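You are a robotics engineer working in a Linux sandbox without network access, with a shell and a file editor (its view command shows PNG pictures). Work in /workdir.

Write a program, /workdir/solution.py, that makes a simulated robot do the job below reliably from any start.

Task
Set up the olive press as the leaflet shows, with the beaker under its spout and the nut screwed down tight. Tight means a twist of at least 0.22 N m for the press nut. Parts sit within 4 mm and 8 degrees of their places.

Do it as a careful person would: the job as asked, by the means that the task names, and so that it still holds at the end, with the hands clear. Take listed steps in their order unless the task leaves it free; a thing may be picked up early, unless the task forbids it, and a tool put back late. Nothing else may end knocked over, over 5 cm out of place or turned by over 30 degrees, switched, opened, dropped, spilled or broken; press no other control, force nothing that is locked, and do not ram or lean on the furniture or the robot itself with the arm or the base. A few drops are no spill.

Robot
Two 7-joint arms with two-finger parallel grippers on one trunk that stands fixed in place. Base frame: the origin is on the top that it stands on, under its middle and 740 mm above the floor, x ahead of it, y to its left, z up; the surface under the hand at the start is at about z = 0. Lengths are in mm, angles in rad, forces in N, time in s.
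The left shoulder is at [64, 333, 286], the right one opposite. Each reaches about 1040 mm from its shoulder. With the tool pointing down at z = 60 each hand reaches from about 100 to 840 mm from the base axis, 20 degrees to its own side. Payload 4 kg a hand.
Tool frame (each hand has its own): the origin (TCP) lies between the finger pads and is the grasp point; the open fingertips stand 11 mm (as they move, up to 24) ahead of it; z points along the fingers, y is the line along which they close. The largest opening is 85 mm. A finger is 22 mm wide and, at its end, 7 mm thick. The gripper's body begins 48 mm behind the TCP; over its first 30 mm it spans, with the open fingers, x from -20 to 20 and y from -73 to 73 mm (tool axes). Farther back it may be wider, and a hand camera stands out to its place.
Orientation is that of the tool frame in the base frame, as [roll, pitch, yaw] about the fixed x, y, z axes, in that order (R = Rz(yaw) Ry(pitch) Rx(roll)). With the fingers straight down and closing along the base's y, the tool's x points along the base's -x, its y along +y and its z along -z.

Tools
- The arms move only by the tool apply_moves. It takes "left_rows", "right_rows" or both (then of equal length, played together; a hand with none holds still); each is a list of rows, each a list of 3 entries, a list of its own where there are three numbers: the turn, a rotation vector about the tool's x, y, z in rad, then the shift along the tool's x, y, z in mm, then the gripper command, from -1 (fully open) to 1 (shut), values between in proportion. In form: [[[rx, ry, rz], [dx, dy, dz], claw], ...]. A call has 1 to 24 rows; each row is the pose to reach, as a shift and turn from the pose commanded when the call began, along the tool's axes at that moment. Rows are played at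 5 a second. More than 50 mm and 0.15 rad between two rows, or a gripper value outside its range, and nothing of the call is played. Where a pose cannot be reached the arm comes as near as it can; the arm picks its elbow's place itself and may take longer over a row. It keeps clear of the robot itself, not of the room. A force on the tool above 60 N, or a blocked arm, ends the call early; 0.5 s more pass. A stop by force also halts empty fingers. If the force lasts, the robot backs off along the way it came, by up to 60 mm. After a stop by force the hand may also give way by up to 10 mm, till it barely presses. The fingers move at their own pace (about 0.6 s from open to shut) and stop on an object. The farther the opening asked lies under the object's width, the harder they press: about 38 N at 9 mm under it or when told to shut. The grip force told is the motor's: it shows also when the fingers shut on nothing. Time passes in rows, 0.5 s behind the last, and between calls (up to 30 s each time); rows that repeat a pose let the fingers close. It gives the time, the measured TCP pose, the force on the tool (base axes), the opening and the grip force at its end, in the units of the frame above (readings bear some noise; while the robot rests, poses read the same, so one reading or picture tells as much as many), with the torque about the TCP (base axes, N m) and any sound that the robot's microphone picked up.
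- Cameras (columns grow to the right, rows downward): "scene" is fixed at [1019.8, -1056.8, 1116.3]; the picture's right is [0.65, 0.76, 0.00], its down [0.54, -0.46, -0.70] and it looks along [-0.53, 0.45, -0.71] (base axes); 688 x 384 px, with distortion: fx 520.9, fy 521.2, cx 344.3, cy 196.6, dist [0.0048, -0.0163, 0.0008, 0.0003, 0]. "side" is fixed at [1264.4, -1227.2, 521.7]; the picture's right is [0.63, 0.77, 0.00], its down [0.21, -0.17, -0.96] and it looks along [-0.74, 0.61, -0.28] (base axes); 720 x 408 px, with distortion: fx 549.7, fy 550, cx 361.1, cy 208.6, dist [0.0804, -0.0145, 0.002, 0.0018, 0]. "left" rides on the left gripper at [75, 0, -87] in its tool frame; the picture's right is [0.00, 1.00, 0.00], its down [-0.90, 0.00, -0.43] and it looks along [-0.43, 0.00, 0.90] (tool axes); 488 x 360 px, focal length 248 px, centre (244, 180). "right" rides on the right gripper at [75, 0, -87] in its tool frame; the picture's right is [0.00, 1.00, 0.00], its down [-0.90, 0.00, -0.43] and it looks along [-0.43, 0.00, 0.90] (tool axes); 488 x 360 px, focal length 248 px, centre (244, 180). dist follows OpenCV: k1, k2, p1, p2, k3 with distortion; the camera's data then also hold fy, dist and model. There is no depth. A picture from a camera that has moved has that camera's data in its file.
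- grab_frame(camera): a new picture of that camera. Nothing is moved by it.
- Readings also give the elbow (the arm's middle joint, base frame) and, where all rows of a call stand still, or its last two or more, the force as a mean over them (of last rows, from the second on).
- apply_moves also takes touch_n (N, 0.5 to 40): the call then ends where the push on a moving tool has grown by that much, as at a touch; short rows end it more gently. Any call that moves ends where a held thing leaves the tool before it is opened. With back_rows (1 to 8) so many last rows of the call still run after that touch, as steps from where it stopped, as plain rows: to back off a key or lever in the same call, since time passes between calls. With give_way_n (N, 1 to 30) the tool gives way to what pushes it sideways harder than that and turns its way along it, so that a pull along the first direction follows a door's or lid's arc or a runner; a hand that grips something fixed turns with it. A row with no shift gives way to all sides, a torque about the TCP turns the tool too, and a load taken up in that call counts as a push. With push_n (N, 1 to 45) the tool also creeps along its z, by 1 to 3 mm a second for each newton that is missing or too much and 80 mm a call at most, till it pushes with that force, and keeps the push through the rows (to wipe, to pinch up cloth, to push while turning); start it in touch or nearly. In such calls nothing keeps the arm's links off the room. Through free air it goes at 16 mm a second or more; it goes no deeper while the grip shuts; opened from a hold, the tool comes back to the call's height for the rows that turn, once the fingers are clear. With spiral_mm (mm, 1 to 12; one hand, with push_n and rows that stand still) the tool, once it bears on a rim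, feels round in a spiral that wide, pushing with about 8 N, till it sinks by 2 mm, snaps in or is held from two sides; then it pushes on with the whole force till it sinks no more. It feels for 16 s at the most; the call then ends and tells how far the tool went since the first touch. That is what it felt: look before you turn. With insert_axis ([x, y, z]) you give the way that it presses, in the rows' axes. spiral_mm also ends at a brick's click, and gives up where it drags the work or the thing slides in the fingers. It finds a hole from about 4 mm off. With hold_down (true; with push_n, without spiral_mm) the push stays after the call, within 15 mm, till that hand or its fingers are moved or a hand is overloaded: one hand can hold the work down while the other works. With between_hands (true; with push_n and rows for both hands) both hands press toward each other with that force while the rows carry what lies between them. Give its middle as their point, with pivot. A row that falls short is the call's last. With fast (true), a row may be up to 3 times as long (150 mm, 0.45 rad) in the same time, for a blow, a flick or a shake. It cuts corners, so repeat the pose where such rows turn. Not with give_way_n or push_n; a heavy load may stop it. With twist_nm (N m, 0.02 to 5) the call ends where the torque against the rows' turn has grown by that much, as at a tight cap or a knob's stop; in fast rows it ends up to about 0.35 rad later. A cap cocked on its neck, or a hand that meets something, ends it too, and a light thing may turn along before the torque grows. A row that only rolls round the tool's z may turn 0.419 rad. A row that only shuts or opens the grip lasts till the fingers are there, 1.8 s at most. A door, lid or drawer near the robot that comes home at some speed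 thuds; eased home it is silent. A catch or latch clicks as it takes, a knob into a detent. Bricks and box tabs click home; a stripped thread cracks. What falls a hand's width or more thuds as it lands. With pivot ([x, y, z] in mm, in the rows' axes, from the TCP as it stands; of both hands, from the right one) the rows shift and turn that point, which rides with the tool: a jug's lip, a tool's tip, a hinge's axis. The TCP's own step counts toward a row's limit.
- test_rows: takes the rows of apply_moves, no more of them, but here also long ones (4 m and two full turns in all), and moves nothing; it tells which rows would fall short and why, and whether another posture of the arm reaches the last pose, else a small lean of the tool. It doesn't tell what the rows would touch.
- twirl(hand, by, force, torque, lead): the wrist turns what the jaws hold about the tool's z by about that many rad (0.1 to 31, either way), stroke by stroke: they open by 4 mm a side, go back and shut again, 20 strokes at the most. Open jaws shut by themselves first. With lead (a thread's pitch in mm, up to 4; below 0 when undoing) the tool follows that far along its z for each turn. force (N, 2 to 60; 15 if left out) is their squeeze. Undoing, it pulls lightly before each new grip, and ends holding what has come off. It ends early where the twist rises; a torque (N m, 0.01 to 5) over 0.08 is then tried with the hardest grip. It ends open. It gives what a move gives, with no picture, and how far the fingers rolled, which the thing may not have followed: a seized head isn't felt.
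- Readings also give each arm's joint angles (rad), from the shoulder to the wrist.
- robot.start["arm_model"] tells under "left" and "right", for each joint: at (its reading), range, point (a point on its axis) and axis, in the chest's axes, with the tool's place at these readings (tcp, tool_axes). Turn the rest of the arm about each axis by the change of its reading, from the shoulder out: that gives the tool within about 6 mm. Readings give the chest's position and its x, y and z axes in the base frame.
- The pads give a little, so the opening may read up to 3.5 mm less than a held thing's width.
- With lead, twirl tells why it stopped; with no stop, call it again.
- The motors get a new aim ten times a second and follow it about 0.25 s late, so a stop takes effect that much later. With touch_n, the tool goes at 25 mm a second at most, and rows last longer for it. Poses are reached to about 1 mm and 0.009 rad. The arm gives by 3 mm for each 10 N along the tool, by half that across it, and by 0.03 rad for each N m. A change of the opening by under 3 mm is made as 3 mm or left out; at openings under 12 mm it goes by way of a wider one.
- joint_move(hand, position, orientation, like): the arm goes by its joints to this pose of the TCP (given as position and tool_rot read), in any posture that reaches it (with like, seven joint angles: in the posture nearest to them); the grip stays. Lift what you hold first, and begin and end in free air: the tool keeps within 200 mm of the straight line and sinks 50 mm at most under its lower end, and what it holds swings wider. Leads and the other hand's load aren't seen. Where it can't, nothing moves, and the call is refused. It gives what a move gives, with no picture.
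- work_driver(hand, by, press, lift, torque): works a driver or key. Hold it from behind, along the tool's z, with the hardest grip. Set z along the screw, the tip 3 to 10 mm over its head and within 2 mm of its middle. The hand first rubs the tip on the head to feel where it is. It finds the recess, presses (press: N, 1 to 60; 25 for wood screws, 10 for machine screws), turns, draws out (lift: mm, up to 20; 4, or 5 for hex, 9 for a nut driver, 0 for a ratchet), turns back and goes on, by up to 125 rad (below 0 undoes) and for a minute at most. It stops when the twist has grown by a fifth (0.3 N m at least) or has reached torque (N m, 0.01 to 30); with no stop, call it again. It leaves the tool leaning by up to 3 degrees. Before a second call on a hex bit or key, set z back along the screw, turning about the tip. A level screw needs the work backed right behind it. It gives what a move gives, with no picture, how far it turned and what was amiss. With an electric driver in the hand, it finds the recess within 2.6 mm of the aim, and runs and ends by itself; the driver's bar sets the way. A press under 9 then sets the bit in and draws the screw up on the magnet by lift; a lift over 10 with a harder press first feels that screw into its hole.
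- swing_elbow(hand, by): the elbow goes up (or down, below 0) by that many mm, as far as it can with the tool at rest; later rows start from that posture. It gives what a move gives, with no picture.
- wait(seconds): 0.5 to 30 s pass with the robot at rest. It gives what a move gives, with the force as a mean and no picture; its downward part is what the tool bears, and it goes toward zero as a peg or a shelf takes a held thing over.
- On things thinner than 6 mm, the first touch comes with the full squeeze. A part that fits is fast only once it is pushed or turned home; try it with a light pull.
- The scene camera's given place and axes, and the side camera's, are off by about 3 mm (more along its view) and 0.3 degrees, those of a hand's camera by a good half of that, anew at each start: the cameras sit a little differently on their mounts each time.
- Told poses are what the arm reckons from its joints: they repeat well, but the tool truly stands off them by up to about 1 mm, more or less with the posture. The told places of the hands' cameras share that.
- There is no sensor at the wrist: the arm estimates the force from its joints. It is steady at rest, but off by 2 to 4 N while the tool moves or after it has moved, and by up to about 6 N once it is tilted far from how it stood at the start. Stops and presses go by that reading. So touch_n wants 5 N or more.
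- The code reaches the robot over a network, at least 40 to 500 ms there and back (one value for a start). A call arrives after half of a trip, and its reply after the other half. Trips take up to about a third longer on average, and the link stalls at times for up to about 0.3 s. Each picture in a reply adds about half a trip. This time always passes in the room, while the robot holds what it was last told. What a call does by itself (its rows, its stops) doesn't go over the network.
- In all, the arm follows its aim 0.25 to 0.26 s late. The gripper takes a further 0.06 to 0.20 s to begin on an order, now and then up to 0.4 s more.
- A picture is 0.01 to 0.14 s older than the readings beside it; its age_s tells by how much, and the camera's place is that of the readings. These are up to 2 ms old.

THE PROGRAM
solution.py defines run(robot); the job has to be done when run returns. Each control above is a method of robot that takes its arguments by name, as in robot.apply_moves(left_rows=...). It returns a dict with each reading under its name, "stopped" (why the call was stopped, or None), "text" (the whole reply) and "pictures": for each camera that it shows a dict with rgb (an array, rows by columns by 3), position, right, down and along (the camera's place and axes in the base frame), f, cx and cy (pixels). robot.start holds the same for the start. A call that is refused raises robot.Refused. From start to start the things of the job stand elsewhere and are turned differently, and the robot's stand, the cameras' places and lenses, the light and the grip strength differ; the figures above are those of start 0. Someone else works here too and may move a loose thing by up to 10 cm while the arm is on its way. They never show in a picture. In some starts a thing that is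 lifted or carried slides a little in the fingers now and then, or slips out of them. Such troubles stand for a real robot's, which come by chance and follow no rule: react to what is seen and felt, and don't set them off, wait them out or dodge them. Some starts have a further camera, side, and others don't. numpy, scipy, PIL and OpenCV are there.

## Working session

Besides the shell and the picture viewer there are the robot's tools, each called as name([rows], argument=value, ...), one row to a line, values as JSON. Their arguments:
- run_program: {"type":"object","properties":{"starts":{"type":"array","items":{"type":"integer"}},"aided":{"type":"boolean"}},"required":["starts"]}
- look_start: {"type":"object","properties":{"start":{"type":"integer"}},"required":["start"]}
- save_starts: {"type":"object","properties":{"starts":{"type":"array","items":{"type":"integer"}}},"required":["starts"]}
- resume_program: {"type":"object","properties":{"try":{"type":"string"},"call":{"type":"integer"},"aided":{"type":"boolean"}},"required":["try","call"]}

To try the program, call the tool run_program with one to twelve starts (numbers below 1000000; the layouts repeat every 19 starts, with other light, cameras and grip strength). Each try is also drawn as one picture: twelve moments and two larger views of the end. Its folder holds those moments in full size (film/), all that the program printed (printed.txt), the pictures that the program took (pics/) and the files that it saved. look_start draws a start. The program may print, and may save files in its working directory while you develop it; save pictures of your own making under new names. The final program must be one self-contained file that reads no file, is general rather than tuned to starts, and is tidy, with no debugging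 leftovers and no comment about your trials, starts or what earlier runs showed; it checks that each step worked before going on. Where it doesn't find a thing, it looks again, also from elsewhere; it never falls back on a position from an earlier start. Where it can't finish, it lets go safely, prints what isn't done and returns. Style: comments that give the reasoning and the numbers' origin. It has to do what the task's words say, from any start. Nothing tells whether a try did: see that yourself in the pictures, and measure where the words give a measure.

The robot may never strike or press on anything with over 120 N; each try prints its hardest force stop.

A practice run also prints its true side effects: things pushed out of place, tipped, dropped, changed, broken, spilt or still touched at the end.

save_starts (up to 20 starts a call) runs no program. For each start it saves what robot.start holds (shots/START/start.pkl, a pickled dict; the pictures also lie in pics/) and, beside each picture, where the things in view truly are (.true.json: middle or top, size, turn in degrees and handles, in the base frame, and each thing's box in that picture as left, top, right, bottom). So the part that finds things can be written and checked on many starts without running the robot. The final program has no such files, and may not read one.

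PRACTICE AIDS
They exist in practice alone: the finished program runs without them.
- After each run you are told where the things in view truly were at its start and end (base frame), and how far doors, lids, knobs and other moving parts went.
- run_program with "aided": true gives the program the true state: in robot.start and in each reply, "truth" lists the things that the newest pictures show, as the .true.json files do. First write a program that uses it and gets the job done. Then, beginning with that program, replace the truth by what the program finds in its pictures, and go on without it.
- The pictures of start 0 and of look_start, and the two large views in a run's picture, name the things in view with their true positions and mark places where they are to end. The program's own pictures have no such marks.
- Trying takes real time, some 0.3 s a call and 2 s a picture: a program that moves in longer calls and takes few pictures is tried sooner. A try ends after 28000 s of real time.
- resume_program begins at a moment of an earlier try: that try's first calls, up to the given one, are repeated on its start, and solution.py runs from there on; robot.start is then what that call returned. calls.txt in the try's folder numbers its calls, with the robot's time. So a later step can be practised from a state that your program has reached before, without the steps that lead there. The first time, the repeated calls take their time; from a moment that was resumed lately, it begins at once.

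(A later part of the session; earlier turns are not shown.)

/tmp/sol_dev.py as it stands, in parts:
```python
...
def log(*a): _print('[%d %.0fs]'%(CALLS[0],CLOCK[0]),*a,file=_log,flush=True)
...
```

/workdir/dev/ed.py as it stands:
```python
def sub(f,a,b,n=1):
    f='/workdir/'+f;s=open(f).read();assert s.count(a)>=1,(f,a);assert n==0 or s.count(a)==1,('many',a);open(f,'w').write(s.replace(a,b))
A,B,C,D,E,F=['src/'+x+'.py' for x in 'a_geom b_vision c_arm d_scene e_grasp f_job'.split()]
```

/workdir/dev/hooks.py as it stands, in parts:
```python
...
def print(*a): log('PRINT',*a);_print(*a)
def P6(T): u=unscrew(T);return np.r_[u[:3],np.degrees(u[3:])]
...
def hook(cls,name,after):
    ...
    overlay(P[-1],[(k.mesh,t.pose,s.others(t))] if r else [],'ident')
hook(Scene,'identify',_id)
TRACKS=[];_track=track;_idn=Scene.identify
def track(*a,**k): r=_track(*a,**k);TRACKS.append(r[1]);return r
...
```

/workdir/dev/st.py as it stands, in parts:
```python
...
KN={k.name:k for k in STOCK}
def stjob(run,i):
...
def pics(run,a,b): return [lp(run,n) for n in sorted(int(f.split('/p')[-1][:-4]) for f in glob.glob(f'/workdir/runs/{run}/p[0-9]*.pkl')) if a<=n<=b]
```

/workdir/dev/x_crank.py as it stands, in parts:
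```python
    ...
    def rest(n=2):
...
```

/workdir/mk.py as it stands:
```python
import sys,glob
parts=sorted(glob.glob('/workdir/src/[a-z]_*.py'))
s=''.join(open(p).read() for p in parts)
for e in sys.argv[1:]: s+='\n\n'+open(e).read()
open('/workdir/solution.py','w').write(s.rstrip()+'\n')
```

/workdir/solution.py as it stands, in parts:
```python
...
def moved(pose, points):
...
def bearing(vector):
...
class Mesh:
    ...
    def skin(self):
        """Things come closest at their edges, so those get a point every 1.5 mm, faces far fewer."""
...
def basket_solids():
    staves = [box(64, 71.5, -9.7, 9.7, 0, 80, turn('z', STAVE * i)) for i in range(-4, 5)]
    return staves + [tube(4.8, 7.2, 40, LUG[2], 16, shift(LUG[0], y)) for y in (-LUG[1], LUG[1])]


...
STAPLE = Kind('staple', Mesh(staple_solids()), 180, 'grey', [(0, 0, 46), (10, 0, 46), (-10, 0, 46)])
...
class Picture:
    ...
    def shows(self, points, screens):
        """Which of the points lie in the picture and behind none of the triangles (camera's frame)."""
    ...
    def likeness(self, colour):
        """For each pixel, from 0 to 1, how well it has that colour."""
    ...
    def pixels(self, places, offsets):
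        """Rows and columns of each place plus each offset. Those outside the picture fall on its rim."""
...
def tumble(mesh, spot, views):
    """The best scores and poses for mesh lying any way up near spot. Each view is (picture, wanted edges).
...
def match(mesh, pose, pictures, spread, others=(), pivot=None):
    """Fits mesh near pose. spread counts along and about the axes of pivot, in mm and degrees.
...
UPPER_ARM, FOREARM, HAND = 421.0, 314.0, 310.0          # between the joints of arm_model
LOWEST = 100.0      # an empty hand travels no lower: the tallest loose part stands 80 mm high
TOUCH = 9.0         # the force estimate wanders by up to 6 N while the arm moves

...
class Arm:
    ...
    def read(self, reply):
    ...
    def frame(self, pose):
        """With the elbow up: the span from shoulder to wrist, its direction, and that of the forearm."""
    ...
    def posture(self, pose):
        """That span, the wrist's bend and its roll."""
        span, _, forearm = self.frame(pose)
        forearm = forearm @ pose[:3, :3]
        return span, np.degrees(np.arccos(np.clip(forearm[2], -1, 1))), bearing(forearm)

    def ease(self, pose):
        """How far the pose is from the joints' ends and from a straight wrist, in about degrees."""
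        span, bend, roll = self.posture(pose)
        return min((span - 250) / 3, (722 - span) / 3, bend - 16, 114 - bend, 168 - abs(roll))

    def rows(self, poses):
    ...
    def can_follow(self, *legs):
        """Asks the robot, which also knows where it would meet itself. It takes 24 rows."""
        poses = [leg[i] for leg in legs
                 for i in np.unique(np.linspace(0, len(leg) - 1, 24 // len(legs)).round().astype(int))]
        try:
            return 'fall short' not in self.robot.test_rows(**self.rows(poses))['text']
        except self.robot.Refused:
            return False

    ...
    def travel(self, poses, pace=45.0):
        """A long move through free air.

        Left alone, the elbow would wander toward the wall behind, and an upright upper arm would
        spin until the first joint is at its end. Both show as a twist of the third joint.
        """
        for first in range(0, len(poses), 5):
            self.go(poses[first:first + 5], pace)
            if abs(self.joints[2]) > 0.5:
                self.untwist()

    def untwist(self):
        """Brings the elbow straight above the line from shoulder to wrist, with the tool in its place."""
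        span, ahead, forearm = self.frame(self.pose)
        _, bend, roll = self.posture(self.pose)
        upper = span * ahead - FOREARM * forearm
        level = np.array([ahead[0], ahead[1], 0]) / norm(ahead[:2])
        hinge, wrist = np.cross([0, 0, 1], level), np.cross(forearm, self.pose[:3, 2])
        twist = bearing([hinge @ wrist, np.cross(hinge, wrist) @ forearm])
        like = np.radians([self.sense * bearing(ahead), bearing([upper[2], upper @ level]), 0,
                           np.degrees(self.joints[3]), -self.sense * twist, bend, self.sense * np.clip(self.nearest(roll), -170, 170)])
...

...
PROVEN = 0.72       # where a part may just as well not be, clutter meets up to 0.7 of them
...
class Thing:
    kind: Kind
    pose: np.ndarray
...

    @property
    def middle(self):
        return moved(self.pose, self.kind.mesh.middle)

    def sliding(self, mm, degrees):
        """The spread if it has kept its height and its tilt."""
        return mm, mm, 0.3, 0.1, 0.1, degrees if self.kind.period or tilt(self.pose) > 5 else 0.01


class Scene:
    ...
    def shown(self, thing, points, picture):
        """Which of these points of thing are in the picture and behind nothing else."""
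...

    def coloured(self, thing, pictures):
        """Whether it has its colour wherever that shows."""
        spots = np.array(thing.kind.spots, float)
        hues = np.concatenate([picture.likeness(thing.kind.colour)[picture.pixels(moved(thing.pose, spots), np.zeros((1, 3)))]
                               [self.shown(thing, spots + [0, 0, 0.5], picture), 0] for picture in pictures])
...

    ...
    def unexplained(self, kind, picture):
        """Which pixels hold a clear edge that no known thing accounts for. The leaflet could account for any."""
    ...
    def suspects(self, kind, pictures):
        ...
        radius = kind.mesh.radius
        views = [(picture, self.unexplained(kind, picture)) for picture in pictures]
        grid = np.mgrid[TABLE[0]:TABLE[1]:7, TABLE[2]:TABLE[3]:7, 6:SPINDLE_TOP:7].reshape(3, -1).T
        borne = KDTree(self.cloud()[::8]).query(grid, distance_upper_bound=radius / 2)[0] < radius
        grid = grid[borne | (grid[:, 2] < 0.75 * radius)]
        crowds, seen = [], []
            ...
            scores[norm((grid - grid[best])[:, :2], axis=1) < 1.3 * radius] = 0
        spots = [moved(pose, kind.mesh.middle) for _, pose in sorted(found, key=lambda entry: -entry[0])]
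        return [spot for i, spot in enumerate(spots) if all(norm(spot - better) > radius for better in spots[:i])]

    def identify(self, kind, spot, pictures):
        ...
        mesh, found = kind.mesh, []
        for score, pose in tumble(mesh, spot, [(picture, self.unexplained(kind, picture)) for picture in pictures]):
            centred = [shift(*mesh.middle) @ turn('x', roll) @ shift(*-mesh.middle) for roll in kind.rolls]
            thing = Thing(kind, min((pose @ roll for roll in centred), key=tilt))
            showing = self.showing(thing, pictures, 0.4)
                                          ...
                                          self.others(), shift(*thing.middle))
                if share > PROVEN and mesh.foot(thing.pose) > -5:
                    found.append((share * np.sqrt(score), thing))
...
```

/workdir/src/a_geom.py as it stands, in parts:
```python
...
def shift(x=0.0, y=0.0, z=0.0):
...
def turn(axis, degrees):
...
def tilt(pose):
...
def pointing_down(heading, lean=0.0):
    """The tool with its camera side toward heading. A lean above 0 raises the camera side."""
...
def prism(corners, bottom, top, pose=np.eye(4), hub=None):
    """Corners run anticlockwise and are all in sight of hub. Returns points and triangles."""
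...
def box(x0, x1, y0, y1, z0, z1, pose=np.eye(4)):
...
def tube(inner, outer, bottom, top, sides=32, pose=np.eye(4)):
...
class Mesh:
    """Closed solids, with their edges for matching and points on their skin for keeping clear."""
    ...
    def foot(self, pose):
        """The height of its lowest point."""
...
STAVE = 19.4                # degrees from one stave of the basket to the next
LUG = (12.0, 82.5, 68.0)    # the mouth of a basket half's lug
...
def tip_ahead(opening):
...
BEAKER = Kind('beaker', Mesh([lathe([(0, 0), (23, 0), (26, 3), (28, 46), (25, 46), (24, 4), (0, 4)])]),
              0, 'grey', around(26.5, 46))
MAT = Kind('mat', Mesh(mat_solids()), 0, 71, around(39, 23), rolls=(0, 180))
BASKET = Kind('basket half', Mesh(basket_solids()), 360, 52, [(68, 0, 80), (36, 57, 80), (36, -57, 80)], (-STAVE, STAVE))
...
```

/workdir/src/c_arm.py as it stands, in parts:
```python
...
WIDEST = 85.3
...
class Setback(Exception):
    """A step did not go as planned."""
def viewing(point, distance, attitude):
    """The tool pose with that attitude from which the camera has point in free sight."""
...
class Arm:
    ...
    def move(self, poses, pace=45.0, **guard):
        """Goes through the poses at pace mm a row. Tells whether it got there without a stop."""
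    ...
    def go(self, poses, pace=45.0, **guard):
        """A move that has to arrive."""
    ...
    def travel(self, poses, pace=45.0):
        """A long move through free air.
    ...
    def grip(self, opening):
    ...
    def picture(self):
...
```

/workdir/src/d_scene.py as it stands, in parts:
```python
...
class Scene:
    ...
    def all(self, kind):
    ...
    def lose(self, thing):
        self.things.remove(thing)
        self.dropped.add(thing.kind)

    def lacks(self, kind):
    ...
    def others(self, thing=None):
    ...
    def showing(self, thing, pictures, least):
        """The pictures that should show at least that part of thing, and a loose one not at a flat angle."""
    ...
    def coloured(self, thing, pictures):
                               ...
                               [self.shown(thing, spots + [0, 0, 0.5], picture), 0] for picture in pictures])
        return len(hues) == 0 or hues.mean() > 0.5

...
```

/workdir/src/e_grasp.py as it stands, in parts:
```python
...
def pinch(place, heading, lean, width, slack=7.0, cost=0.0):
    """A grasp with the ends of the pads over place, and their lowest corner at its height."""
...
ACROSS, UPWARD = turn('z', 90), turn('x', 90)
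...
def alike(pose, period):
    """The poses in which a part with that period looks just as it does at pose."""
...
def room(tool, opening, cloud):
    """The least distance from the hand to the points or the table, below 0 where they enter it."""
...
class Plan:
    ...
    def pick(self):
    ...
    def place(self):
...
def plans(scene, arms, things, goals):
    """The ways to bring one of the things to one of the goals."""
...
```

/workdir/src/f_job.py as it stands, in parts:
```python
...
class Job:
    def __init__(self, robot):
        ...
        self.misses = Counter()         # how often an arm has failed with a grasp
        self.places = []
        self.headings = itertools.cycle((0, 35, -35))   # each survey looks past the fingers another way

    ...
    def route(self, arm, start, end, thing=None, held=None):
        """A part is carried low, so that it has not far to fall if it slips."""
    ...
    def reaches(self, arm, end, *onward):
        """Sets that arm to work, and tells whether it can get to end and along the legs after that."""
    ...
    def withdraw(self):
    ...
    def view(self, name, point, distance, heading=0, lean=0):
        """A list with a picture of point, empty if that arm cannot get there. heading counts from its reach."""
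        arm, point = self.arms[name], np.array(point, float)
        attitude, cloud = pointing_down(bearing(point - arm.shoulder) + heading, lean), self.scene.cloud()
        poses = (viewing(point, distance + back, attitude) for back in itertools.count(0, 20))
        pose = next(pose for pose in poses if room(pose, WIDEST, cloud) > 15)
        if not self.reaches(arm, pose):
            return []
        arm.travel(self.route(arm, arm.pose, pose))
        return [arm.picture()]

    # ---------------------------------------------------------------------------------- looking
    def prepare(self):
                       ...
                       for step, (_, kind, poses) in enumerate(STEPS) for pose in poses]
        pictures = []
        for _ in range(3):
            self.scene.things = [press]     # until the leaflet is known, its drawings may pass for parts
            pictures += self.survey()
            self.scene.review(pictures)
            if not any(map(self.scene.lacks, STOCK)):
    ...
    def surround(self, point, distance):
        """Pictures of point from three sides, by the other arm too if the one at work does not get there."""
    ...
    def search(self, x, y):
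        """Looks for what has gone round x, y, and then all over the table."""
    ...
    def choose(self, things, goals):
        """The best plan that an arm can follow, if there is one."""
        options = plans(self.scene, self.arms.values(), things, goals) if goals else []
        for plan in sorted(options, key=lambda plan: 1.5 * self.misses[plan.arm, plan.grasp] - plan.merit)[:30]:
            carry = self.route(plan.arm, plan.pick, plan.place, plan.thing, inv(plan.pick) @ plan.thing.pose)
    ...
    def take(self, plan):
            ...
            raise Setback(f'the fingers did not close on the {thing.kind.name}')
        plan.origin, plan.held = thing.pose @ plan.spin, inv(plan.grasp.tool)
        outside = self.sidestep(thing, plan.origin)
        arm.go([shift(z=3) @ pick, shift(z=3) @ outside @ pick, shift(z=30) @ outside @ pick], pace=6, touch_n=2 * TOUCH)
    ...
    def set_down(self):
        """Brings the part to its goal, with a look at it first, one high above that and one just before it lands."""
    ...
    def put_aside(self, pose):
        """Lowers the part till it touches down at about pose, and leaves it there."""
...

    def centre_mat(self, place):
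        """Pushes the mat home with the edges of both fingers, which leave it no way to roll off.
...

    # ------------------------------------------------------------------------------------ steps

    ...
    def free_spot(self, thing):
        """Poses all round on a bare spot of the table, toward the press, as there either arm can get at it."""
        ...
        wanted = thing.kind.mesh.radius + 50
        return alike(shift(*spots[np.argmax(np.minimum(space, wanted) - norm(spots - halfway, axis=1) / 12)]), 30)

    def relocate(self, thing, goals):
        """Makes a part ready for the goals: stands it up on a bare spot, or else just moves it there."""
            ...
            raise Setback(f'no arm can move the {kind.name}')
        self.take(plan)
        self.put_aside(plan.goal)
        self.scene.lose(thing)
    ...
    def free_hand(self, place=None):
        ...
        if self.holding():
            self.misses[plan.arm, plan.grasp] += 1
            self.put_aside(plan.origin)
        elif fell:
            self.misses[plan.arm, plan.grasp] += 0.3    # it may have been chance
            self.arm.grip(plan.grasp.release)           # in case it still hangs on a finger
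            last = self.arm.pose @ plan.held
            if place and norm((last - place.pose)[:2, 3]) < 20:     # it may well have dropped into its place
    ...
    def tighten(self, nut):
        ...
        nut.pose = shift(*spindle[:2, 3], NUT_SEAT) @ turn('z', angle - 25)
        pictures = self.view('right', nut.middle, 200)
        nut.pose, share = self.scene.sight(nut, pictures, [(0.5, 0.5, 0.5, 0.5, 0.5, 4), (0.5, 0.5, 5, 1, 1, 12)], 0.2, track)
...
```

View /workdir/v/a.png

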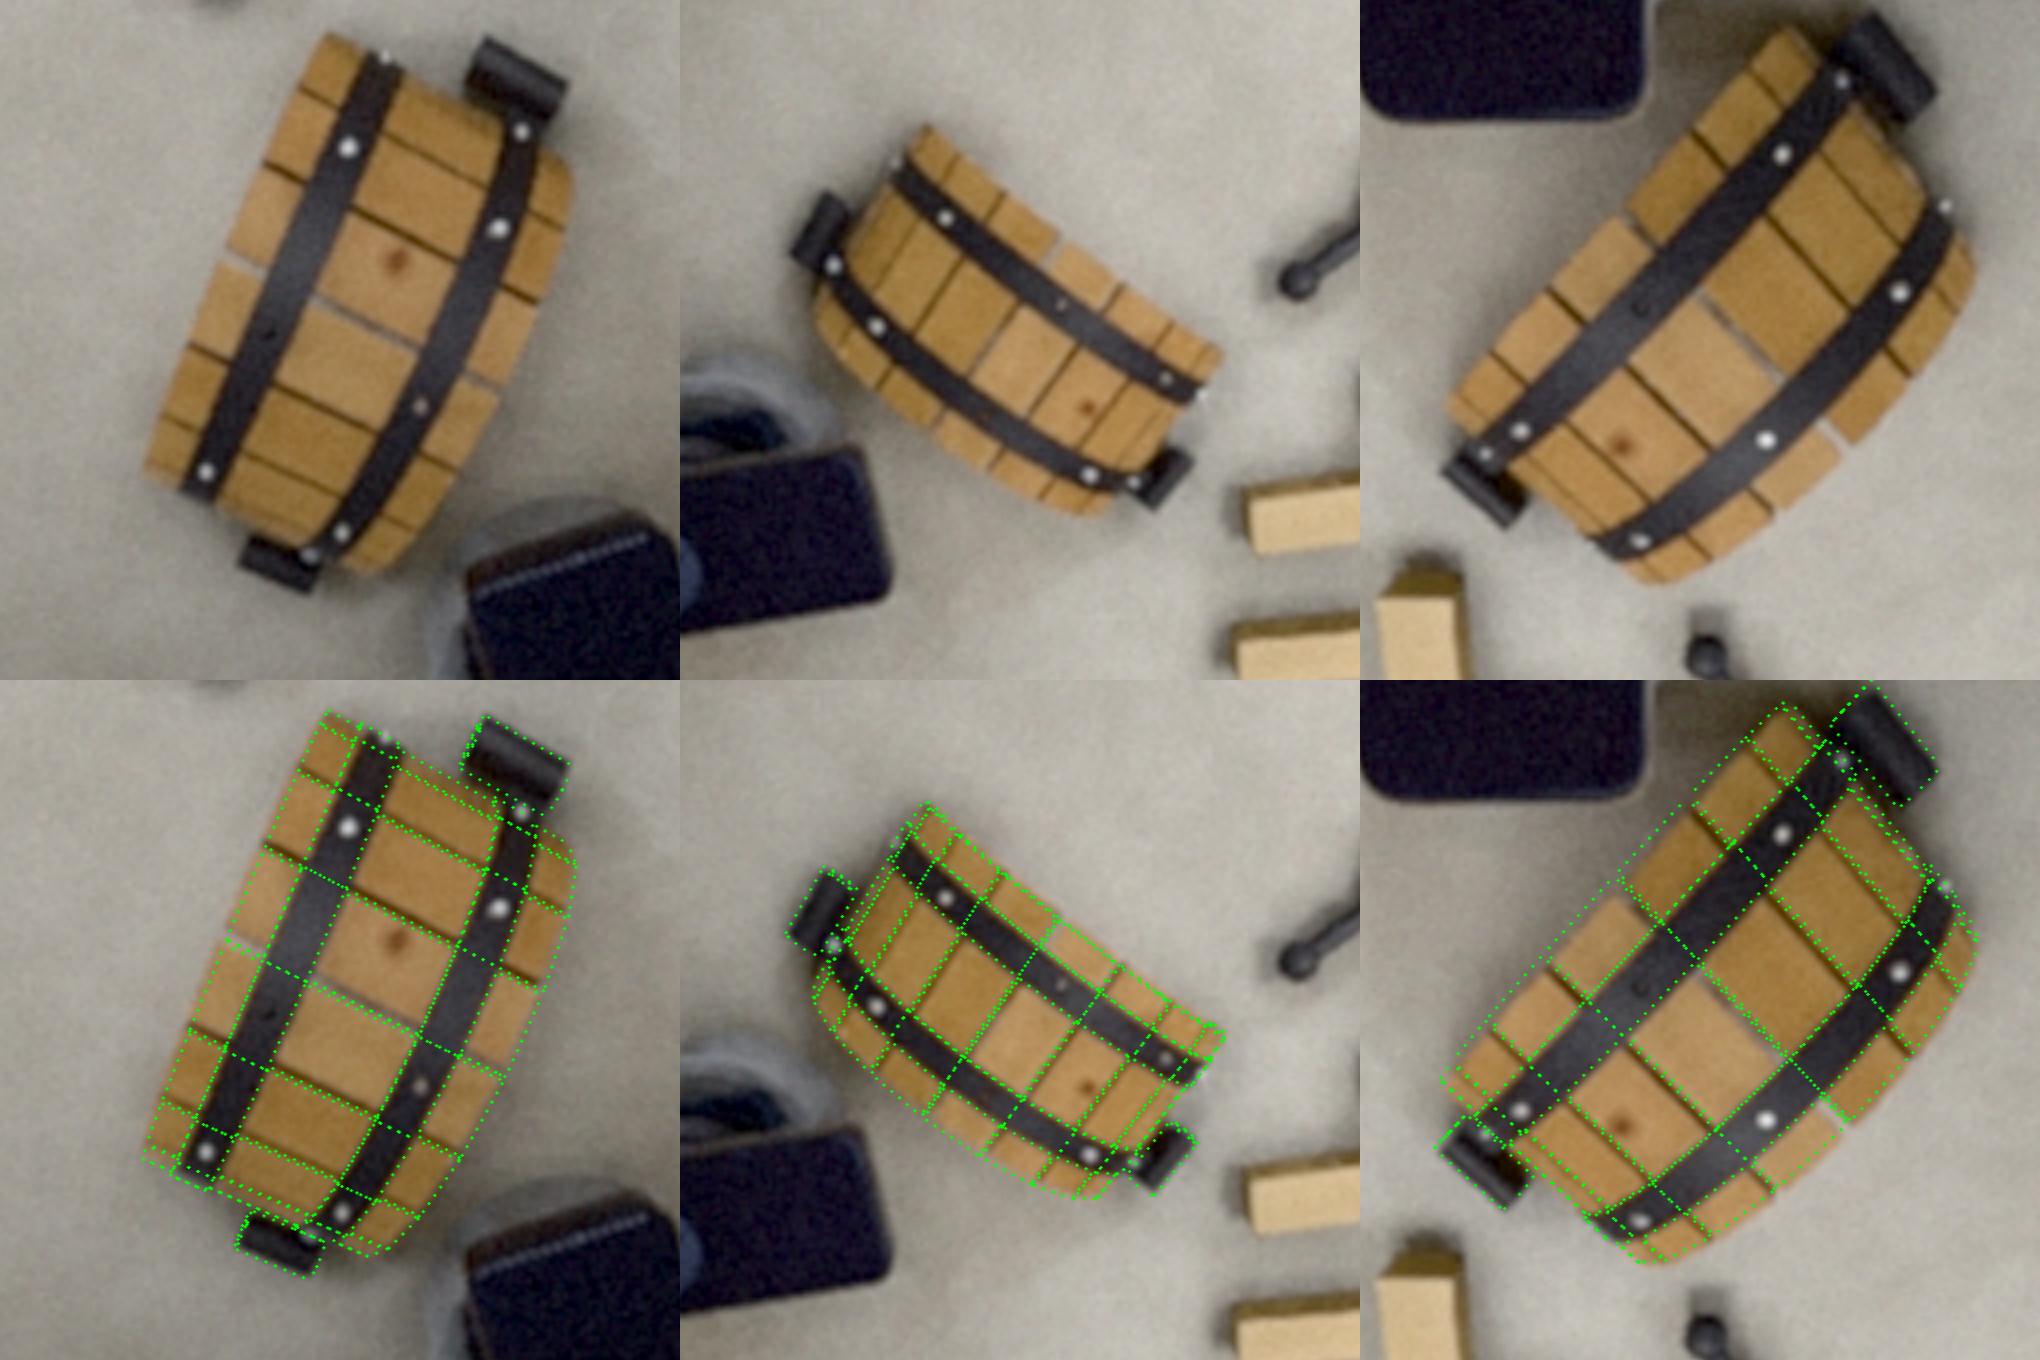

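```bash
cd /workdir; export OMP_NUM_THREADS=1 PYTHONPATH=$PYTHONPATH:dev; cat > /tmp/c.py <<'E'
from st import *
def hoop(r0,r1,a,b,n=19,span=87):
    P=np.array([[(r*np.cos(t),r*np.sin(t),z) for r,z in((r0,a),(r1,a),(r1,b),(r0,b))] for t in np.radians(np.linspace(-span,span,n))]).reshape(-1,3)
    F=[(0,1,2),(0,2,3),(4*n-4,4*n-2,4*n-3),(4*n-4,4*n-1,4*n-2)]
    for i in range(n-1):
        for k in range(4):
            a_,b_,c_,d_=4*i+k,4*i+4+k,4*i+4+(k+1)%4,4*i+(k+1)%4;F+=[(a_,b_,c_),(a_,c_,d_)]
    return P,np.array(F)
def basket(w0=10.1,w1=11.3,h=((12,24),(56,68)),r=73,r0=64,r1=71.5,hoops=2,H=80):
    s=[prism([(r0,-w0),(r1,-w1),(r1,w1),(r0,w0)],0,H,turn('z',STAVE*i)) for i in range(-4,5)]
    if hoops==1: s+=[box(r1,r,-12.4,12.4,a,b,turn('z',STAVE*i)) for i in range(-4,5) for a,b in h]
    if hoops==2: s+=[hoop(71,r,a,b) for a,b in h]
    return Mesh(s+[tube(4.8,7.2,40,LUG[2],16,shift(LUG[0],y)) for y in(-LUG[1],LUG[1])])
def case(run,st,a,b,pick):
    j=stjob(run,st);t=pick(j);return j,t,j.scene.showing(t,pics(run,a,b),.4)
lying=lambda j:[t for t in j.scene.all(BASKET) if tilt(t.pose)>20]
C=[case('027_start66',8,535,553,lambda j:lying(j)[0]),case('027_start66',10,670,690,lambda j:lying(j)[-1]),case('027_start66',14,920,922,lambda j:j.places[3].thing),
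   case('027_start65',8,380,383,lambda j:j.places[4].thing),case('027_start65',9,417,429,lambda j:j.places[3].thing),case('027_start65',9,430,443,lambda j:j.places[4].thing),
   case('027_start66',15,945,962,lambda j:[t for t in j.scene.all(BASKET) if t.loose][0])]
def ev(m,name):
    out=[]
    for j,t,P in C:
        T,s=track(m,t.pose,P,[(1,1,1,1,1,1),(2,2,2,2,2,2)],j.scene.others(t),shift(*t.middle));out.append((s,m.foot(T),tilt(T)))
    out=np.array(out);print(name,(100*out[:,0]).round(),'mean %.1f'%(100*out[:,0].mean()),'foot',out[:,1],'tilt',out[:,2],flush=True)
if __name__=='__main__':
    print([len(c[2]) for c in C])
    ev(BASKET.mesh,'now');ev(basket(hoops=0),'trap');ev(basket(hoops=1),'box');ev(basket(),'smooth')
    ev(basket(h=((11,23),(55,67))),'h-1');ev(basket(h=((13,25),(55,67))),'hin');ev(basket(r=74),'r74');ev(basket(w0=9.7,w1=11),'narrow')
E
python3 /tmp/c.py
```

```text
[3, 3, 1, 1, 2, 2, 3]
now [73. 89. 66. 90. 90. 87. 81.] mean 82.3 foot [ 0.8  1.9 75.2 75.2 75.2 75.1 -0.1] tilt [89.8 90.1  0.6  0.4  0.1  0.1  0.8]
trap [78. 89. 73. 90. 93. 90. 78.] mean 84.4 foot [ 0.4 -0.3 75.5 75.2 75.  75.  -0.4] tilt [89.8 90.   0.5  0.2  0.1  0.1  0.8]
box [80. 87. 73. 89. 91. 85. 79.] mean 83.3 foot [-0.1 -1.7 75.3 75.6 74.8 74.9  0. ] tilt [89.7 90.1  0.6  0.1  0.3  0.1  0.6]
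smooth [84. 85. 72. 87. 91. 87. 78.] mean 83.6 foot [ 0.5 -1.4 75.8 75.4 74.9 74.8 -0.3] tilt [89.7 90.1  0.2  0.2  0.1  0.2  0.7]
h-1 [82. 85. 74. 87. 93. 87. 77.] mean 83.7 foot [ 0.3 -1.4 75.7 75.3 74.9 74.9 -0.5] tilt [90.2 90.2  0.5  0.2  0.1  0.2  0.8]
hin [85. 85. 73. 87. 91. 87. 78.] mean 83.7 foot [ 1.1 -1.3 75.8 75.3 74.8 74.6 -0.4] tilt [89.8 90.1  0.2  0.3  0.3  0.6  0.8]
r74 [85. 87. 68. 89. 92. 84. 79.] mean 83.3 foot [-0.  -2.6 75.1 75.5 74.9 74.8  0.1] tilt [89.8 90.1  0.9  0.1  0.1  0.2  0.4]
narrow [87. 89. 74. 88. 93. 88. 80.] mean 85.4 foot [ 0.4  0.4 75.6 75.3 75.2 74.8  0.1] tilt [89.8 90.1  0.4  0.3  0.1  0.4  0.6]
```

```bash
cd /workdir; sed -n '733,756p' runs/027_start66/calls.txt | cut -c1-220; grep -E "^(73[4-9]|74[0-9]|75[0-4]) " runs/027_start66/joints.txt; grep -E "^\[(73[0-9]|74[0-9]|75[0-4]) " runs/027_start66/log.txt | cut -c1-200
```

```text
733 1298.2 s wait
734 1298.4 s grab_frame
735 1299.5 s apply_moves
736 1303.3 s apply_moves
737 1305.1 s apply_moves
738 1307.3 s apply_moves
739 1308.2 s apply_moves
740 1312.0 s apply_moves
741 1313.7 s apply_moves
742 1316.2 s joint_move
743 1317.8 s apply_moves
744 1322.4 s apply_moves
745 1323.9 s apply_moves
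746 1327.1 s apply_moves
747 1330.6 s apply_moves
748 1331.5 s apply_moves
749 1331.8 s test_rows
750 1334.5 s apply_moves
751 1337.2 s apply_moves
752 1338.5 s apply_moves
753 1339.7 s wait
754 1339.9 s grab_frame
755 1340.4 s test_rows
756 1342.3 s apply_moves
735 apply l 1299.5 [150  12 112] [ 52  51 -18  88  -3  85 -23] [262  77 554]
736 apply l 1303.3 [128  37  60] [ 53  54 -18  95  -2  75 -22] [269  63 536]
737 apply l 1305.1 [128  36  60] [ 53  54 -18  95  -2  75 -22] [269  63 536]
738 apply l 1307.3 [128  35  90] [ 52  51 -18  95  -3  78 -22] [262  77 555]
739 apply l 1308.2 [128  35  90] [ 52  50 -18  95  -3  78 -22] [262  77 555]
740 apply l 1312.0 [181 -14 139] [ 41  37 -22 100  -7  66  -7] [251 170 625]
741 apply l 1313.7 [264 -63 139] [ 14  43 -36 103 -20  48  29] [337 269 596]
742 joint l 1316.2 [265 -63 138] [ 36  37  -2 104 -44  59  50] [268 187 622]
743 apply l 1317.8 [361 -95 122] [ 15  61 -13  87 -56  74  77] [417 241 490]
744 apply l 1322.4 [362 -94  71] [ 15  68 -12  85 -56  73  81] [436 234 448]
745 apply l 1323.9 [362 -94  70] [ 15  68 -13  85 -56  73  81] [437 234 447]
746 apply l 1327.1 [388 -63  84] [ 12  66 -11  83 -53  77  79] [437 255 456]
747 apply l 1330.6 [389 -62 147] [ 12  59 -12  84 -52  80  74] [415 263 502]
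748 apply l 1331.5 [389 -62 147] [ 12  59 -12  84 -52  80  74] [415 263 503]
750 apply l 1334.5 [385 -82 208] [ 31  53  -8  57 -26  97  68] [350 164 542]
751 apply l 1337.2 [ 377 -108  268] [ 47  39 -10  58   2  89  92] [242 139 614]
752 apply l 1338.5 [ 377 -112  267] [50 35 -9 66  5 80 98] [218 152 633]
753 wait r 1339.7 [ 351 -740  399] [-49  27  12  55  -5  99   3] [ 182 -478  660]
[730 1287s] plan basket half FALLEN tilt89 w80 -> tilt29 to [ 380. -158.] left at [156.1  64.1  -3.3] lean 0 room 20.0/20.0 ease 37/34
[754 1340s]   TRUTH odd ('basket half', [187.0, 27.0, 36.0], 169.0, 90, [-12.0, 84.0])
```

```bash
cd /workdir; export OMP_NUM_THREADS=1 PYTHONPATH=$PYTHONPATH:dev; cp -r src src_old5; python3 - <<'E'
from ed import *
sub(A,"""    staves = [box(64, 71.5, -9.7, 9.7, 0, 80, turn('z', STAVE * i)) for i in range(-4, 5)]
""","""    staves = [prism([(64, -9.7), (71.5, -11), (71.5, 11), (64, 9.7)], 0, 80, turn('z', STAVE * i))
              for i in range(-4, 5)]
""")
# arms
sub(C,"""TOUCH = 9.0 ""","""RECLINE = 27.0      # an upper arm that leans back no farther keeps its elbow some 50 mm off the wall
TOUCH = 9.0 """)
sub(C,"""        \"\"\"That span, the wrist's bend and its roll.\"\"\"
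        span, _, forearm = self.frame(pose)
        forearm = forearm @ pose[:3, :3]
        return span, np.degrees(np.arccos(np.clip(forearm[2], -1, 1))), bearing(forearm)

    def ease(self, pose):
        \"\"\"How far the pose is from the joints' ends and from a straight wrist, in about degrees.\"\"\"
        span, bend, roll = self.posture(pose)
        return min((span - 250) / 3, (722 - span) / 3, bend - 16, 114 - bend, 168 - abs(roll))
""","""        \"\"\"That span, the wrist's bend and its roll, and how far the upper arm leans forward.\"\"\"
        span, ahead, forearm = self.frame(pose)
        upper, forearm = span * ahead - FOREARM * forearm, forearm @ pose[:3, :3]
        slant = bearing([upper[2], upper[:2] @ ahead[:2] / norm(ahead[:2])])
        return span, np.degrees(np.arccos(np.clip(forearm[2], -1, 1))), bearing(forearm), slant

    def ease(self, pose):
        \"\"\"How far the pose is from the joints' ends, a straight wrist and the wall, in about degrees.\"\"\"
        span, bend, roll, slant = self.posture(pose)
        return min((span - 250) / 3, (722 - span) / 3, bend - 16, 114 - bend, 168 - abs(roll),
                   2 * (RECLINE + slant))
""")
sub(C,"""        \"\"\"Asks the robot, which also knows where it would meet itself. It takes 24 rows.\"\"\"
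""","""        \"\"\"Asks the robot, which knows where it would meet itself, but not the wall. It takes 24 rows.\"\"\"
        if min(self.posture(pose)[3] for pose in sum(legs, [])) < min(-RECLINE, self.posture(self.pose)[3] - 1):
            return False
""")
sub(C,"""        span, ahead, forearm = self.frame(self.pose)
        _, bend, roll = self.posture(self.pose)
        upper = span * ahead - FOREARM * forearm
        level = np.array([ahead[0], ahead[1], 0]) / norm(ahead[:2])
        hinge, wrist = np.cross([0, 0, 1], level), np.cross(forearm, self.pose[:3, 2])
""","""        _, ahead, forearm = self.frame(self.pose)
        _, bend, roll, slant = self.posture(self.pose)
        hinge, wrist = np.cross([0, 0, 1], ahead), np.cross(forearm, self.pose[:3, 2])
""")
sub(C,"bearing([upper[2], upper @ level]), 0,","slant, 0,")
sub(C,"if abs(self.joints[2]) > 0.5:","if abs(self.joints[2]) > (0.5 if self.joints[1] > -0.4 else 0.25):")
# scene
sub(D,"""    def sliding(self, mm, degrees):""","""    @property
    def astray(self):
        \"\"\"Whether it has fallen over or onto something. Only staples stand on their rest.\"\"\"
        raised = self.kind.mesh.foot(self.pose) > 5 and self.kind is not STAPLE
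        return self.loose and (tilt(self.pose) > 5 or raised)

    def sliding(self, mm, degrees):""")
sub(D,"""    def coloured(self, thing, pictures):
        \"\"\"Whether it has its colour wherever that shows.\"\"\"
        spots = np.array(thing.kind.spots, float)
""","""    def coloured(self, thing, pictures):
        \"\"\"Whether it has its colour wherever that shows.\"\"\"
        spots = thing.kind.mesh.skin[-40:] if thing.astray else np.array(thing.kind.spots, float)
""")
sub(D,"""        spots = [moved(pose, kind.mesh.middle) for _, pose in sorted(found, key=lambda entry: -entry[0])]
""","""        things = [Thing(kind, pose) for _, pose in sorted(found, key=lambda entry: -entry[0])]
        spots = [thing.middle for thing in things if self.coloured(thing, pictures)]
""")
sub(D,"""        for score, pose in tumble(mesh, spot, [(picture, self.unexplained(kind, picture)) for picture in pictures]):
            centred = [shift(*mesh.middle) @ turn('x', roll) @ shift(*-mesh.middle) for roll in kind.rolls]
""","""        views = [(picture, self.unexplained(kind, picture)) for picture in pictures]
        for (score, pose), flip in itertools.product(tumble(mesh, spot, views), (0, 180)):  # most look alike upside down
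            centred = [shift(*mesh.middle) @ turn('x', flip + roll) @ shift(*-mesh.middle) for roll in kind.rolls]
""")
sub(D,"if share > PROVEN and mesh.foot(thing.pose) > -5:","if share > PROVEN and mesh.foot(thing.pose) > -5 and self.coloured(thing, showing):")
E
grep -n "posture(" src/*.py; python3 mk.py; cat > /tmp/d.py <<'E'
from st import *
import solution
def col(sc,t,P):
    spots=t.kind.mesh.skin[-40:]
    return np.concatenate([p.likeness(t.kind.colour)[p.pixels(moved(t.pose,spots),np.zeros((1,3)))][sc.shown(t,spots+[0,0,.5],p),0] for p in P]).mean()
import re
for run in sorted(glob.glob('runs/027*')):
    L=open(run+'/log.txt').read().split('\n');run=run[5:]
    for i,l in enumerate(L):
        m=re.match(r'\[(\d+) \d+s\]\s+identify (.*?) (\d) \[.*array\(\[(.*?)\]\)',l)
        if m:
            n=int(m[1]);st=next(int(x.split()[-1]) for x in L[i:] if 'STATE' in x or 0) if any('STATE' in x for x in L[i:]) else None
            j=stjob(run,st);c=np.array(eval('['+m[4]+']'));t=min(j.scene.all(KN[m[2]]),key=lambda t:norm(t.middle-c))
            if norm(t.middle-c)<4: print(run,n,m[2],c,'tilt %.0f'%tilt(t.pose),'colour %.2f'%col(j.scene,t,pics(run,n-40,n)[-int(m[3]):]))
E
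python3 /tmp/d.py
```

```text
src/c_arm.py:54:    def posture(self, pose):
src/c_arm.py:63:        span, bend, roll, slant = self.posture(pose)
src/c_arm.py:79:        if min(self.posture(pose)[3] for pose in sum(legs, [])) < min(-RECLINE, self.posture(self.pose)[3] - 1):
src/c_arm.py:120:        _, bend, roll, slant = self.posture(self.pose)
src/c_arm.py:153:        roll = self.posture(start)[2]
src/c_arm.py:155:        expected = swing + self.posture(end)[2] - roll
src/f_job.py:348:            return [goal for goal in goals if all(arm.posture(goal @ GRASPS[NUT][0].tool)[2] > 0 for arm in self.arms.values())]
027_start64 410 basket half [ 222. -535.   35.] tilt 90 colour 0.88
027_start65 487 staple [ 299. -557.   11.] tilt 76 colour 0.05
027_start65 606 staple [ 142. -286.   18.] tilt 79 colour 0.48
027_start66 553 basket half [127.  37.  35.] tilt 90 colour 0.72
027_start66 625 basket half [241. 219.  41.] tilt 179 colour 0.97
027_start66 690 basket half [239. 220.  36.] tilt 90 colour 0.88
027_start66 789 basket half [187.  27.  36.] tilt 90 colour 0.90
027_start66 881 basket half [ 362. -100.   46.] tilt 7 colour 0.95
027_start67 267 mat [ 366. -365.   64.] tilt 42 colour 0.98
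027_start68 231 mat [ 389. -411.   28.] tilt 17 colour 1.00
027_start68 452 basket half [ 81. -62.  36.] tilt 89 colour 0.88
027_start68 691 staple [ 229. -439.    5.] tilt 90 colour 1.00
027_start69 497 basket half [104. -78.  35.] tilt 90 colour 0.96
027_start69 678 staple [ 384. -455.    6.] tilt 88 colour 1.00
027_start69 1309 thrust disc [ 352. -583.   15.] tilt 9 colour 1.00
027_start70 394 basket half [ 174. -534.   35.] tilt 90 colour 0.92
027_start71 589 basket half [ 129. -432.   43.] tilt 83 colour 0.92
027_start71 649 basket half [ 400. -600.   35.] tilt 90 colour 0.88
027_start71 1306 block [ 384. -200.   28.] tilt 2 colour 1.00
```

```bash
cd /workdir; export OMP_NUM_THREADS=1 PYTHONPATH=$PYTHONPATH:dev; python3 - <<'E'
from ed import *
sub(D,"hues.mean() > 0.5","hues.mean() > 0.6")
sub(F,"""        attitude, cloud = pointing_down(bearing(point - arm.shoulder) + heading, lean), self.scene.cloud()
        poses = (viewing(point, distance + back, attitude) for back in itertools.count(0, 20))
        pose = next(pose for pose in poses if room(pose, WIDEST, cloud) > 15)
        if not self.reaches(arm, pose):
            return []
        arm.travel(self.route(arm, arm.pose, pose))
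        return [arm.picture()]
""","""        reach, cloud = turn('z', bearing(point - arm.shoulder)), self.scene.cloud()
        for outward in 0, 12, 24:   # close to its own base an arm has to look in from the side
            attitude = reach @ turn('y', outward) @ pointing_down(heading, lean)
            poses = (viewing(point, distance + back, attitude) for back in itertools.count(0, 20))
            pose = next(pose for pose in poses if room(pose, WIDEST, cloud) > 15)
            if self.reaches(arm, pose):
                arm.travel(self.route(arm, arm.pose, pose))
                return [arm.picture()]
        return []
""")
sub(F,"""        pictures = []
        for name in sorted(self.arms, key=lambda name: name != self.arm.name):
            if len(pictures) < 2:
                pictures += sum((self.view(name, point, distance, heading) for heading in (-100, 0, 100)), [])
""","""        pictures, headings = [], next(self.headings) + np.array([-100, 0, 100])
        for name in sorted(self.arms, key=lambda name: name != self.arm.name):
            if len(pictures) < 2:
                pictures += sum((self.view(name, point, distance, heading) for heading in headings), [])
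""")
sub(F,"# each survey looks past the fingers another way","# each new look gets past the fingers another way")
s=open('/workdir/'+F).read()
a=s.index("    def centre_mat(self, place):");b=s.index("    # ------------------------------------------------------------------------------------ steps")
s=s[:a]+'''    def push(self, thing, gap, strokes):
        """Makes the best of the strokes (start, end, bonus) against thing. Tells whether an arm could."""
        cloud = self.scene.cloud(thing)
        cloud = cloud[norm(cloud[:, :2] - thing.middle[:2], axis=1) < 380]
        options = []
        for start, end, bonus in strokes:
            space = min(room(start, gap, cloud), room(end, gap, cloud), 4)
            for arm in self.arms.values():
                ease = min(arm.ease(start), arm.ease(end), 15)
                options.append((space + ease / 3 + bonus + (arm is self.arm), arm, start, end))
        for _, arm, start, end in sorted(options, key=lambda option: -option[0])[:20]:
            if self.reaches(arm, start, [end]):
                break
        else:
            return False
        arm.travel(self.route(arm, arm.pose, start)[:-1])
        arm.grip(gap)
        arm.go([shift(z=25) @ start], pace=15)
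        arm.go([start], pace=4, touch_n=TOUCH)
        arm.move([end], pace=1.5, touch_n=12)
        arm.go([start, shift(z=30) @ start], pace=6)
        self.withdraw()
        return True

    def centre_mat(self, place):
        """Pushes the mat home with the edges of both fingers, which leave it no way to roll off."""
        mat, gap = place.thing, 24
        way = (mat.pose - place.pose)[:3, 3]
        aside = shift(*place.pose[:3, 3]) @ turn('z', bearing(way))
        # The arm gives by 1 mm. At this height a leaning finger stays above the rim of the tray.
        rim = aside @ shift(np.sqrt(57 ** 2 - (gap / 2) ** 2) - 1, 0, 16)
        back = shift(*aside[:3, 0] * (norm(way[:2]) + 5))
        ends = [rim @ pointing_down(heading, lean) @ shift(11 if heading == 0 else -11, 0, -tip_ahead(gap))
                for heading, lean in ((0, 0), (0, -15), (180, 15), (180, 30))]
        pushed = self.push(mat, gap, [(back @ end, end, 0) for end in ends])
        mat.pose = place.pose if pushed else mat.pose
        return pushed

    def nudge(self, thing, spot):
        """Pushes a part that no grasp gets at by some 45 mm with the shut fingers, if it may be toward spot."""
        points, strokes = moved(thing.pose, thing.kind.mesh.skin), []
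        wanted = bearing(spot[:3, 3] - thing.middle)
        for way, heading, lean in itertools.product(range(-90, 91, 30), (-90, 0, 90, 180), (-30, 0, 30)):
            frame = shift(*thing.middle) @ turn('z', wanted + way)
            start = pinch(frame @ shift(moved(inv(frame), points)[:, 0].min() - 15, 0, -2), heading, lean, 0).tool @ np.eye(4)
            start = shift(z=0) @ turn('z', 0) @ start
            if room(start, 0, points) > 1:
                strokes.append((start, shift(*50 * frame[:3, 0]) @ start, -abs(way) / 45))
        self.push(thing, 0, strokes)

'''+s[b:]
s=s.replace("""heading, lean, 0).tool @ np.eye(4)
            start = shift(z=0) @ turn('z', 0) @ start
""","""heading, lean, 0).tool
""")
a=s.index("    def relocate(self, thing, goals):");b=s.index("        self.take(plan)\n        self.set_down()")
s=s[:a]+'''    def relocate(self, thing, goals=None):
        """Stands a part up on a bare spot, turned so that it can go on to the goals, or else just moves it."""
        kind, spot = thing.kind, self.free_spot(thing)
        rest = UPWARD if kind is STAPLE else shift()    # a staple is laid flat

        def laid(*attitudes):
            centred = [shift(*-moved(attitude, kind.mesh.middle)) @ attitude for attitude in attitudes]
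            return [goal @ shift(z=-kind.mesh.foot(pose)) @ pose for goal in alike(spot, 30) for pose in centred]

        aims = [[pose for pose in laid(rest)
                 if not goals or any(plans(self.scene, self.arms.values(), [Thing(kind, pose)], goals))]]
        # The hand turns a part by some 120 degrees at most. Let go on its edge, a flat part topples the
        # rest of the way, while a tall one that stands on its head has to be laid on its side first.
        for angle in (15, 30, 90) if kind in (BEAKER, BASKET) else (15, 30, 45, 60, 75):
            aims.append(laid(*(turn('y', angle) @ turn('z', spin) @ rest for spin in (0, 90, 180, 270))))
        plan = next(filter(None, (self.choose([thing], aim) for aim in aims + [laid(thing.pose)])), None)
        if plan:
            self.take(plan)
            self.put_aside(plan.goal)
        else:
            self.nudge(thing, spot)
        self.scene.lose(thing)
        self.search(*(spot if plan else thing.pose)[:2, 3])

    def fill(self, place):
        """Brings a part to the place, or sets right the one that lies there."""
        strays = sorted((thing for thing in self.scene.things if thing.astray), key=lambda thing: -thing.middle[2])
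        fitting = [thing for thing in strays if thing.kind is place.kind and not place.thing]
        middle = moved(place.pose, place.kind.mesh.middle)
        for thing in strays:
            if thing not in fitting and norm(thing.middle - middle) < thing.kind.mesh.radius + place.kind.mesh.radius:
                return self.relocate(thing)     # it is in the way
        if place.thing and place.kind is MAT and self.centre_mat(place):
            return None
        # One that has fallen goes first, as it may lie on the others.
        things = [place.thing] if place.thing else fitting[:1] or [thing for thing in self.scene.all(place.kind) if thing.loose]
        if not things:
            raise Setback(f'no {place.kind.name} is in sight')
        goals = self.goals(place)
        plan = self.choose(things, goals)
        if not plan:
            return self.relocate(things[0], goals)
'''+s[b:]
s=s.replace("""        \"\"\"Poses all round on a bare spot of the table, toward the press, as there either arm can get at it.\"\"\"""","""        \"\"\"A bare spot of the table, toward the press, as there either arm can get at it.\"\"\"""")
s=s.replace("""        return alike(shift(*spots[np.argmax(np.minimum(space, wanted) - norm(spots - halfway, axis=1) / 12)]), 30)""","""        return shift(*spots[np.argmax(np.minimum(space, wanted) - norm(spots - halfway, axis=1) / 12)])""")
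open('/workdir/'+F,'w').write(s)
E
grep -n -A32 "def free_hand" src/f_job.py | head -5
```

```text
426:    def free_hand(self, place=None):
427-        """Leaves the hand open and above the parts, whatever it was at. Tells whether a part has fallen."""
428-        plan = self.plan
429-        fell = plan is not None and plan.held is not None and not self.holding()
430-        if self.holding():
```

```bash
cd /workdir; export OMP_NUM_THREADS=1 PYTHONPATH=$PYTHONPATH:dev; python3 - <<'E'
from ed import *
sub(F,"""            self.misses[plan.arm, plan.grasp] += 1
            self.arm.grip(max(plan.opening, self.arm.opening + 4))
""","""            self.misses[plan.arm, plan.grasp] += 1
            if plan.thing.astray:       # perhaps it does not lie as it seemed to
                self.scene.lose(plan.thing)
                self.fumbles += 1
            self.arm.grip(max(plan.opening, self.arm.opening + 4))
""")
sub(F,"""        self.places = []
""","""        self.fumbles = 0                # failed grasps in a row at a part that has fallen
        self.places = []
""")
sub(F,"""        options = plans(self.scene, self.arms.values(), things, goals) if goals else []
""","""        if not goals or self.fumbles > 1 and things[0].astray:
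            return None
        options = plans(self.scene, self.arms.values(), things, goals)
""")
sub(F,"""        self.push(thing, 0, strokes)
""","""        self.fumbles = 0
        self.push(thing, 0, strokes)
""")
sub(F,"""        plan.origin, plan.held = thing.pose @ plan.spin, inv(plan.grasp.tool)
""","""        plan.origin, plan.held, self.fumbles = thing.pose @ plan.spin, inv(plan.grasp.tool), 0
""")
sub(D,"""        self.things.remove(thing)
        self.dropped.add(thing.kind)
""","""        self.things = [other for other in self.things if other is not thing]
        self.dropped.add(thing.kind)
""")
sub(F,"pictures = self.view('right', nut.middle, 200)","pictures = self.surround(nut.middle, 200)")
sub(F,"""                self.search(*(spot if plan else thing.pose)[:2, 3])""" if 0 else """        self.search(*(spot if plan else thing.pose)[:2, 3])""","""        self.search(*(spot[:2, 3] if plan else thing.middle[:2]))""")
H='dev/hooks.py'
sub(H,"hook(Scene,'identify',_id)","hook(Scene,'identify',_id)\nhook(Job,'nudge',lambda j,r,t,s:log('NUDGE',t.kind.name,t.middle.round(),s[:2,3],j.arm.name,j.arm.pose[:3,3]))")
E
python3 mk.py; python3 dev/t_plan.py 0 1 2 3 | cut -c1-700; cat > /tmp/e.py <<'E'
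from st import *
class Stop(Exception): pass
for run,i in (('027_start68',12),('027_start67',4),('027_start66',8)):
    j=stjob(run,i);t0=time.time()
    def reaches(arm,*a): print('  reaches',arm.name,P6(a[0]),'ease %.0f'%arm.ease(a[0]),'room %.1f'%room(a[0],0,j.scene.cloud()),'down %.0f'%tilt(a[0]),a[1][-1][:3,3]);raise Stop
    j.reaches=reaches
    pl=next(p for p in j.places if not p.filled);print(run,pl.kind.name,[(t.kind.name,t.middle) for t in j.scene.things if t.astray])
    try: j.fill(pl)
    except Stop: print('  %.0fs'%(time.time()-t0))
E
python3 /tmp/e.py
```

```text
0 -300.0 4s eaker:r n8 l0 r20/19.6 e15/6 | mat:r n32 l-30 r19/3.4 e43/34 | mat:r n16 l-30 r19/3.8 e35/36 |  half:l n7 l32 r20/9.0 e20/30 |  half:r n1 l20 r20/8.9 e7/24 | taple:r n61 l-15 r10/3.1 e25/26 | taple:r n37 l-15 r10/3.1 e20/16 | plate:l n16 l11 r20/8.7 e27/20 | plate:r n4 l-11 r20/12.4 e20/29 | block:r n6 l-25 r20/2.1 e30/43 | block:r n4 l-25 r20/2.1 e48/42 | block:l n16 l25 r12/2.9 e30/20 | block:r n10 l-25 r6/3.6 e31/30 |  disc:r n4 l0 r20/11.2 e18/17 | nut:r n4 l0 r18/13.0 e23/23
1 -300.0 4s eaker:r n8 l0 r20/19.6 e11/6 | mat:r n32 l-30 r19/3.4 e39/34 | mat:r n16 l-30 r19/3.8 e38/36 |  half:l n6 l32 r20/9.0 e12/30 |  half:r n2 l20 r20/8.9 e6/24 | taple:r n54 l-15 r10/3.1 e27/26 | taple:r n30 l-15 r9/3.1 e22/16 | plate:l n16 l11 r20/8.7 e26/20 | plate:r n4 l-11 r20/12.4 e20/29 | block:r n7 l-25 r20/2.1 e38/43 | block:r n5 l-25 r20/2.1 e46/42 | block:r n24 l-25 r20/2.9 e47/18 | block:r n11 l-25 r7/3.6 e37/30 |  disc:r n4 l0 r20/11.2 e15/17 | nut:r n4 l0 r18/13.0 e27/23
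2 -300.0 5s eaker:r n8 l20 r20/12.1 e25/5 | mat:r n32 l-30 r19/3.4 e41/34 | mat:r n16 l-30 r19/3.8 e39/36 |  half:l n8 l20 r20/9.0 e11/26 |  half:r n3 l20 r20/8.9 e10/24 | taple:r n67 l-15 r9/3.1 e26/26 | taple:r n41 l-15 r9/3.1 e21/16 | plate:l n16 l11 r20/8.7 e18/20 | plate:r n4 l0 r20/10.1 e29/14 | block:r n7 l-25 r19/2.1 e41/43 | block:r n6 l-25 r6/2.1 e11/42 | block:l n26 l25 r4/2.9 e17/20 | block:r n16 l-25 r20/3.6 e46/30 |  disc:r n4 l0 r20/11.2 e15/17 | nut:r n4 l0 r18/13.0 e23/23
3 -300.0 4s eaker:r n8 l0 r20/19.6 e14/6 | mat:r n32 l-30 r19/3.4 e40/34 | mat:r n16 l-30 r19/3.8 e39/36 |  half:l n8 l32 r18/9.0 e15/30 |  half:r n1 l20 r20/8.4 e7/15 | taple:r n54 l-15 r9/3.1 e26/26 | taple:r n30 l-15 r9/3.1 e31/16 | plate:l n14 l11 r20/8.7 e22/20 | plate:r n4 l-11 r20/12.4 e21/29 | block:r n7 l-25 r20/2.1 e40/43 | block:r n6 l-25 r20/2.1 e30/42 | block:r n30 l-25 r20/2.9 e46/18 | block:r n15 l-25 r20/3.6 e39/30 |  disc:r n4 l0 r20/11.2 e13/17 | nut:r n4 l0 r18/13.0 e16/23
027_start68 staple [('staple', array([ 228.3, -437.5,    5.4]))]
  reaches right [ 189.1 -451.2   29.9 -120.7  101.3   32.3] ease 22 room 7.5 down 150 [ 238.4 -442.5   29.9]
  10s
027_start67 beaker [('mat', array([ 365.6, -364.9,   64.1]))]
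  reaches right [ 360.9 -348.7  101.2  -20.1  164.2   58.7] ease 40 room -3.9 down 141 [ 433.5 -654.9   29.5]
  4s
027_start66 basket half [('basket half', array([127.1,  36.6,  35.1]))]
  reaches left [ 128.1   35.8   60.7 -140.4   59.8   57.6] ease 38 room -5.5 down 135 [249.8 200.   64.3]
  3s
```

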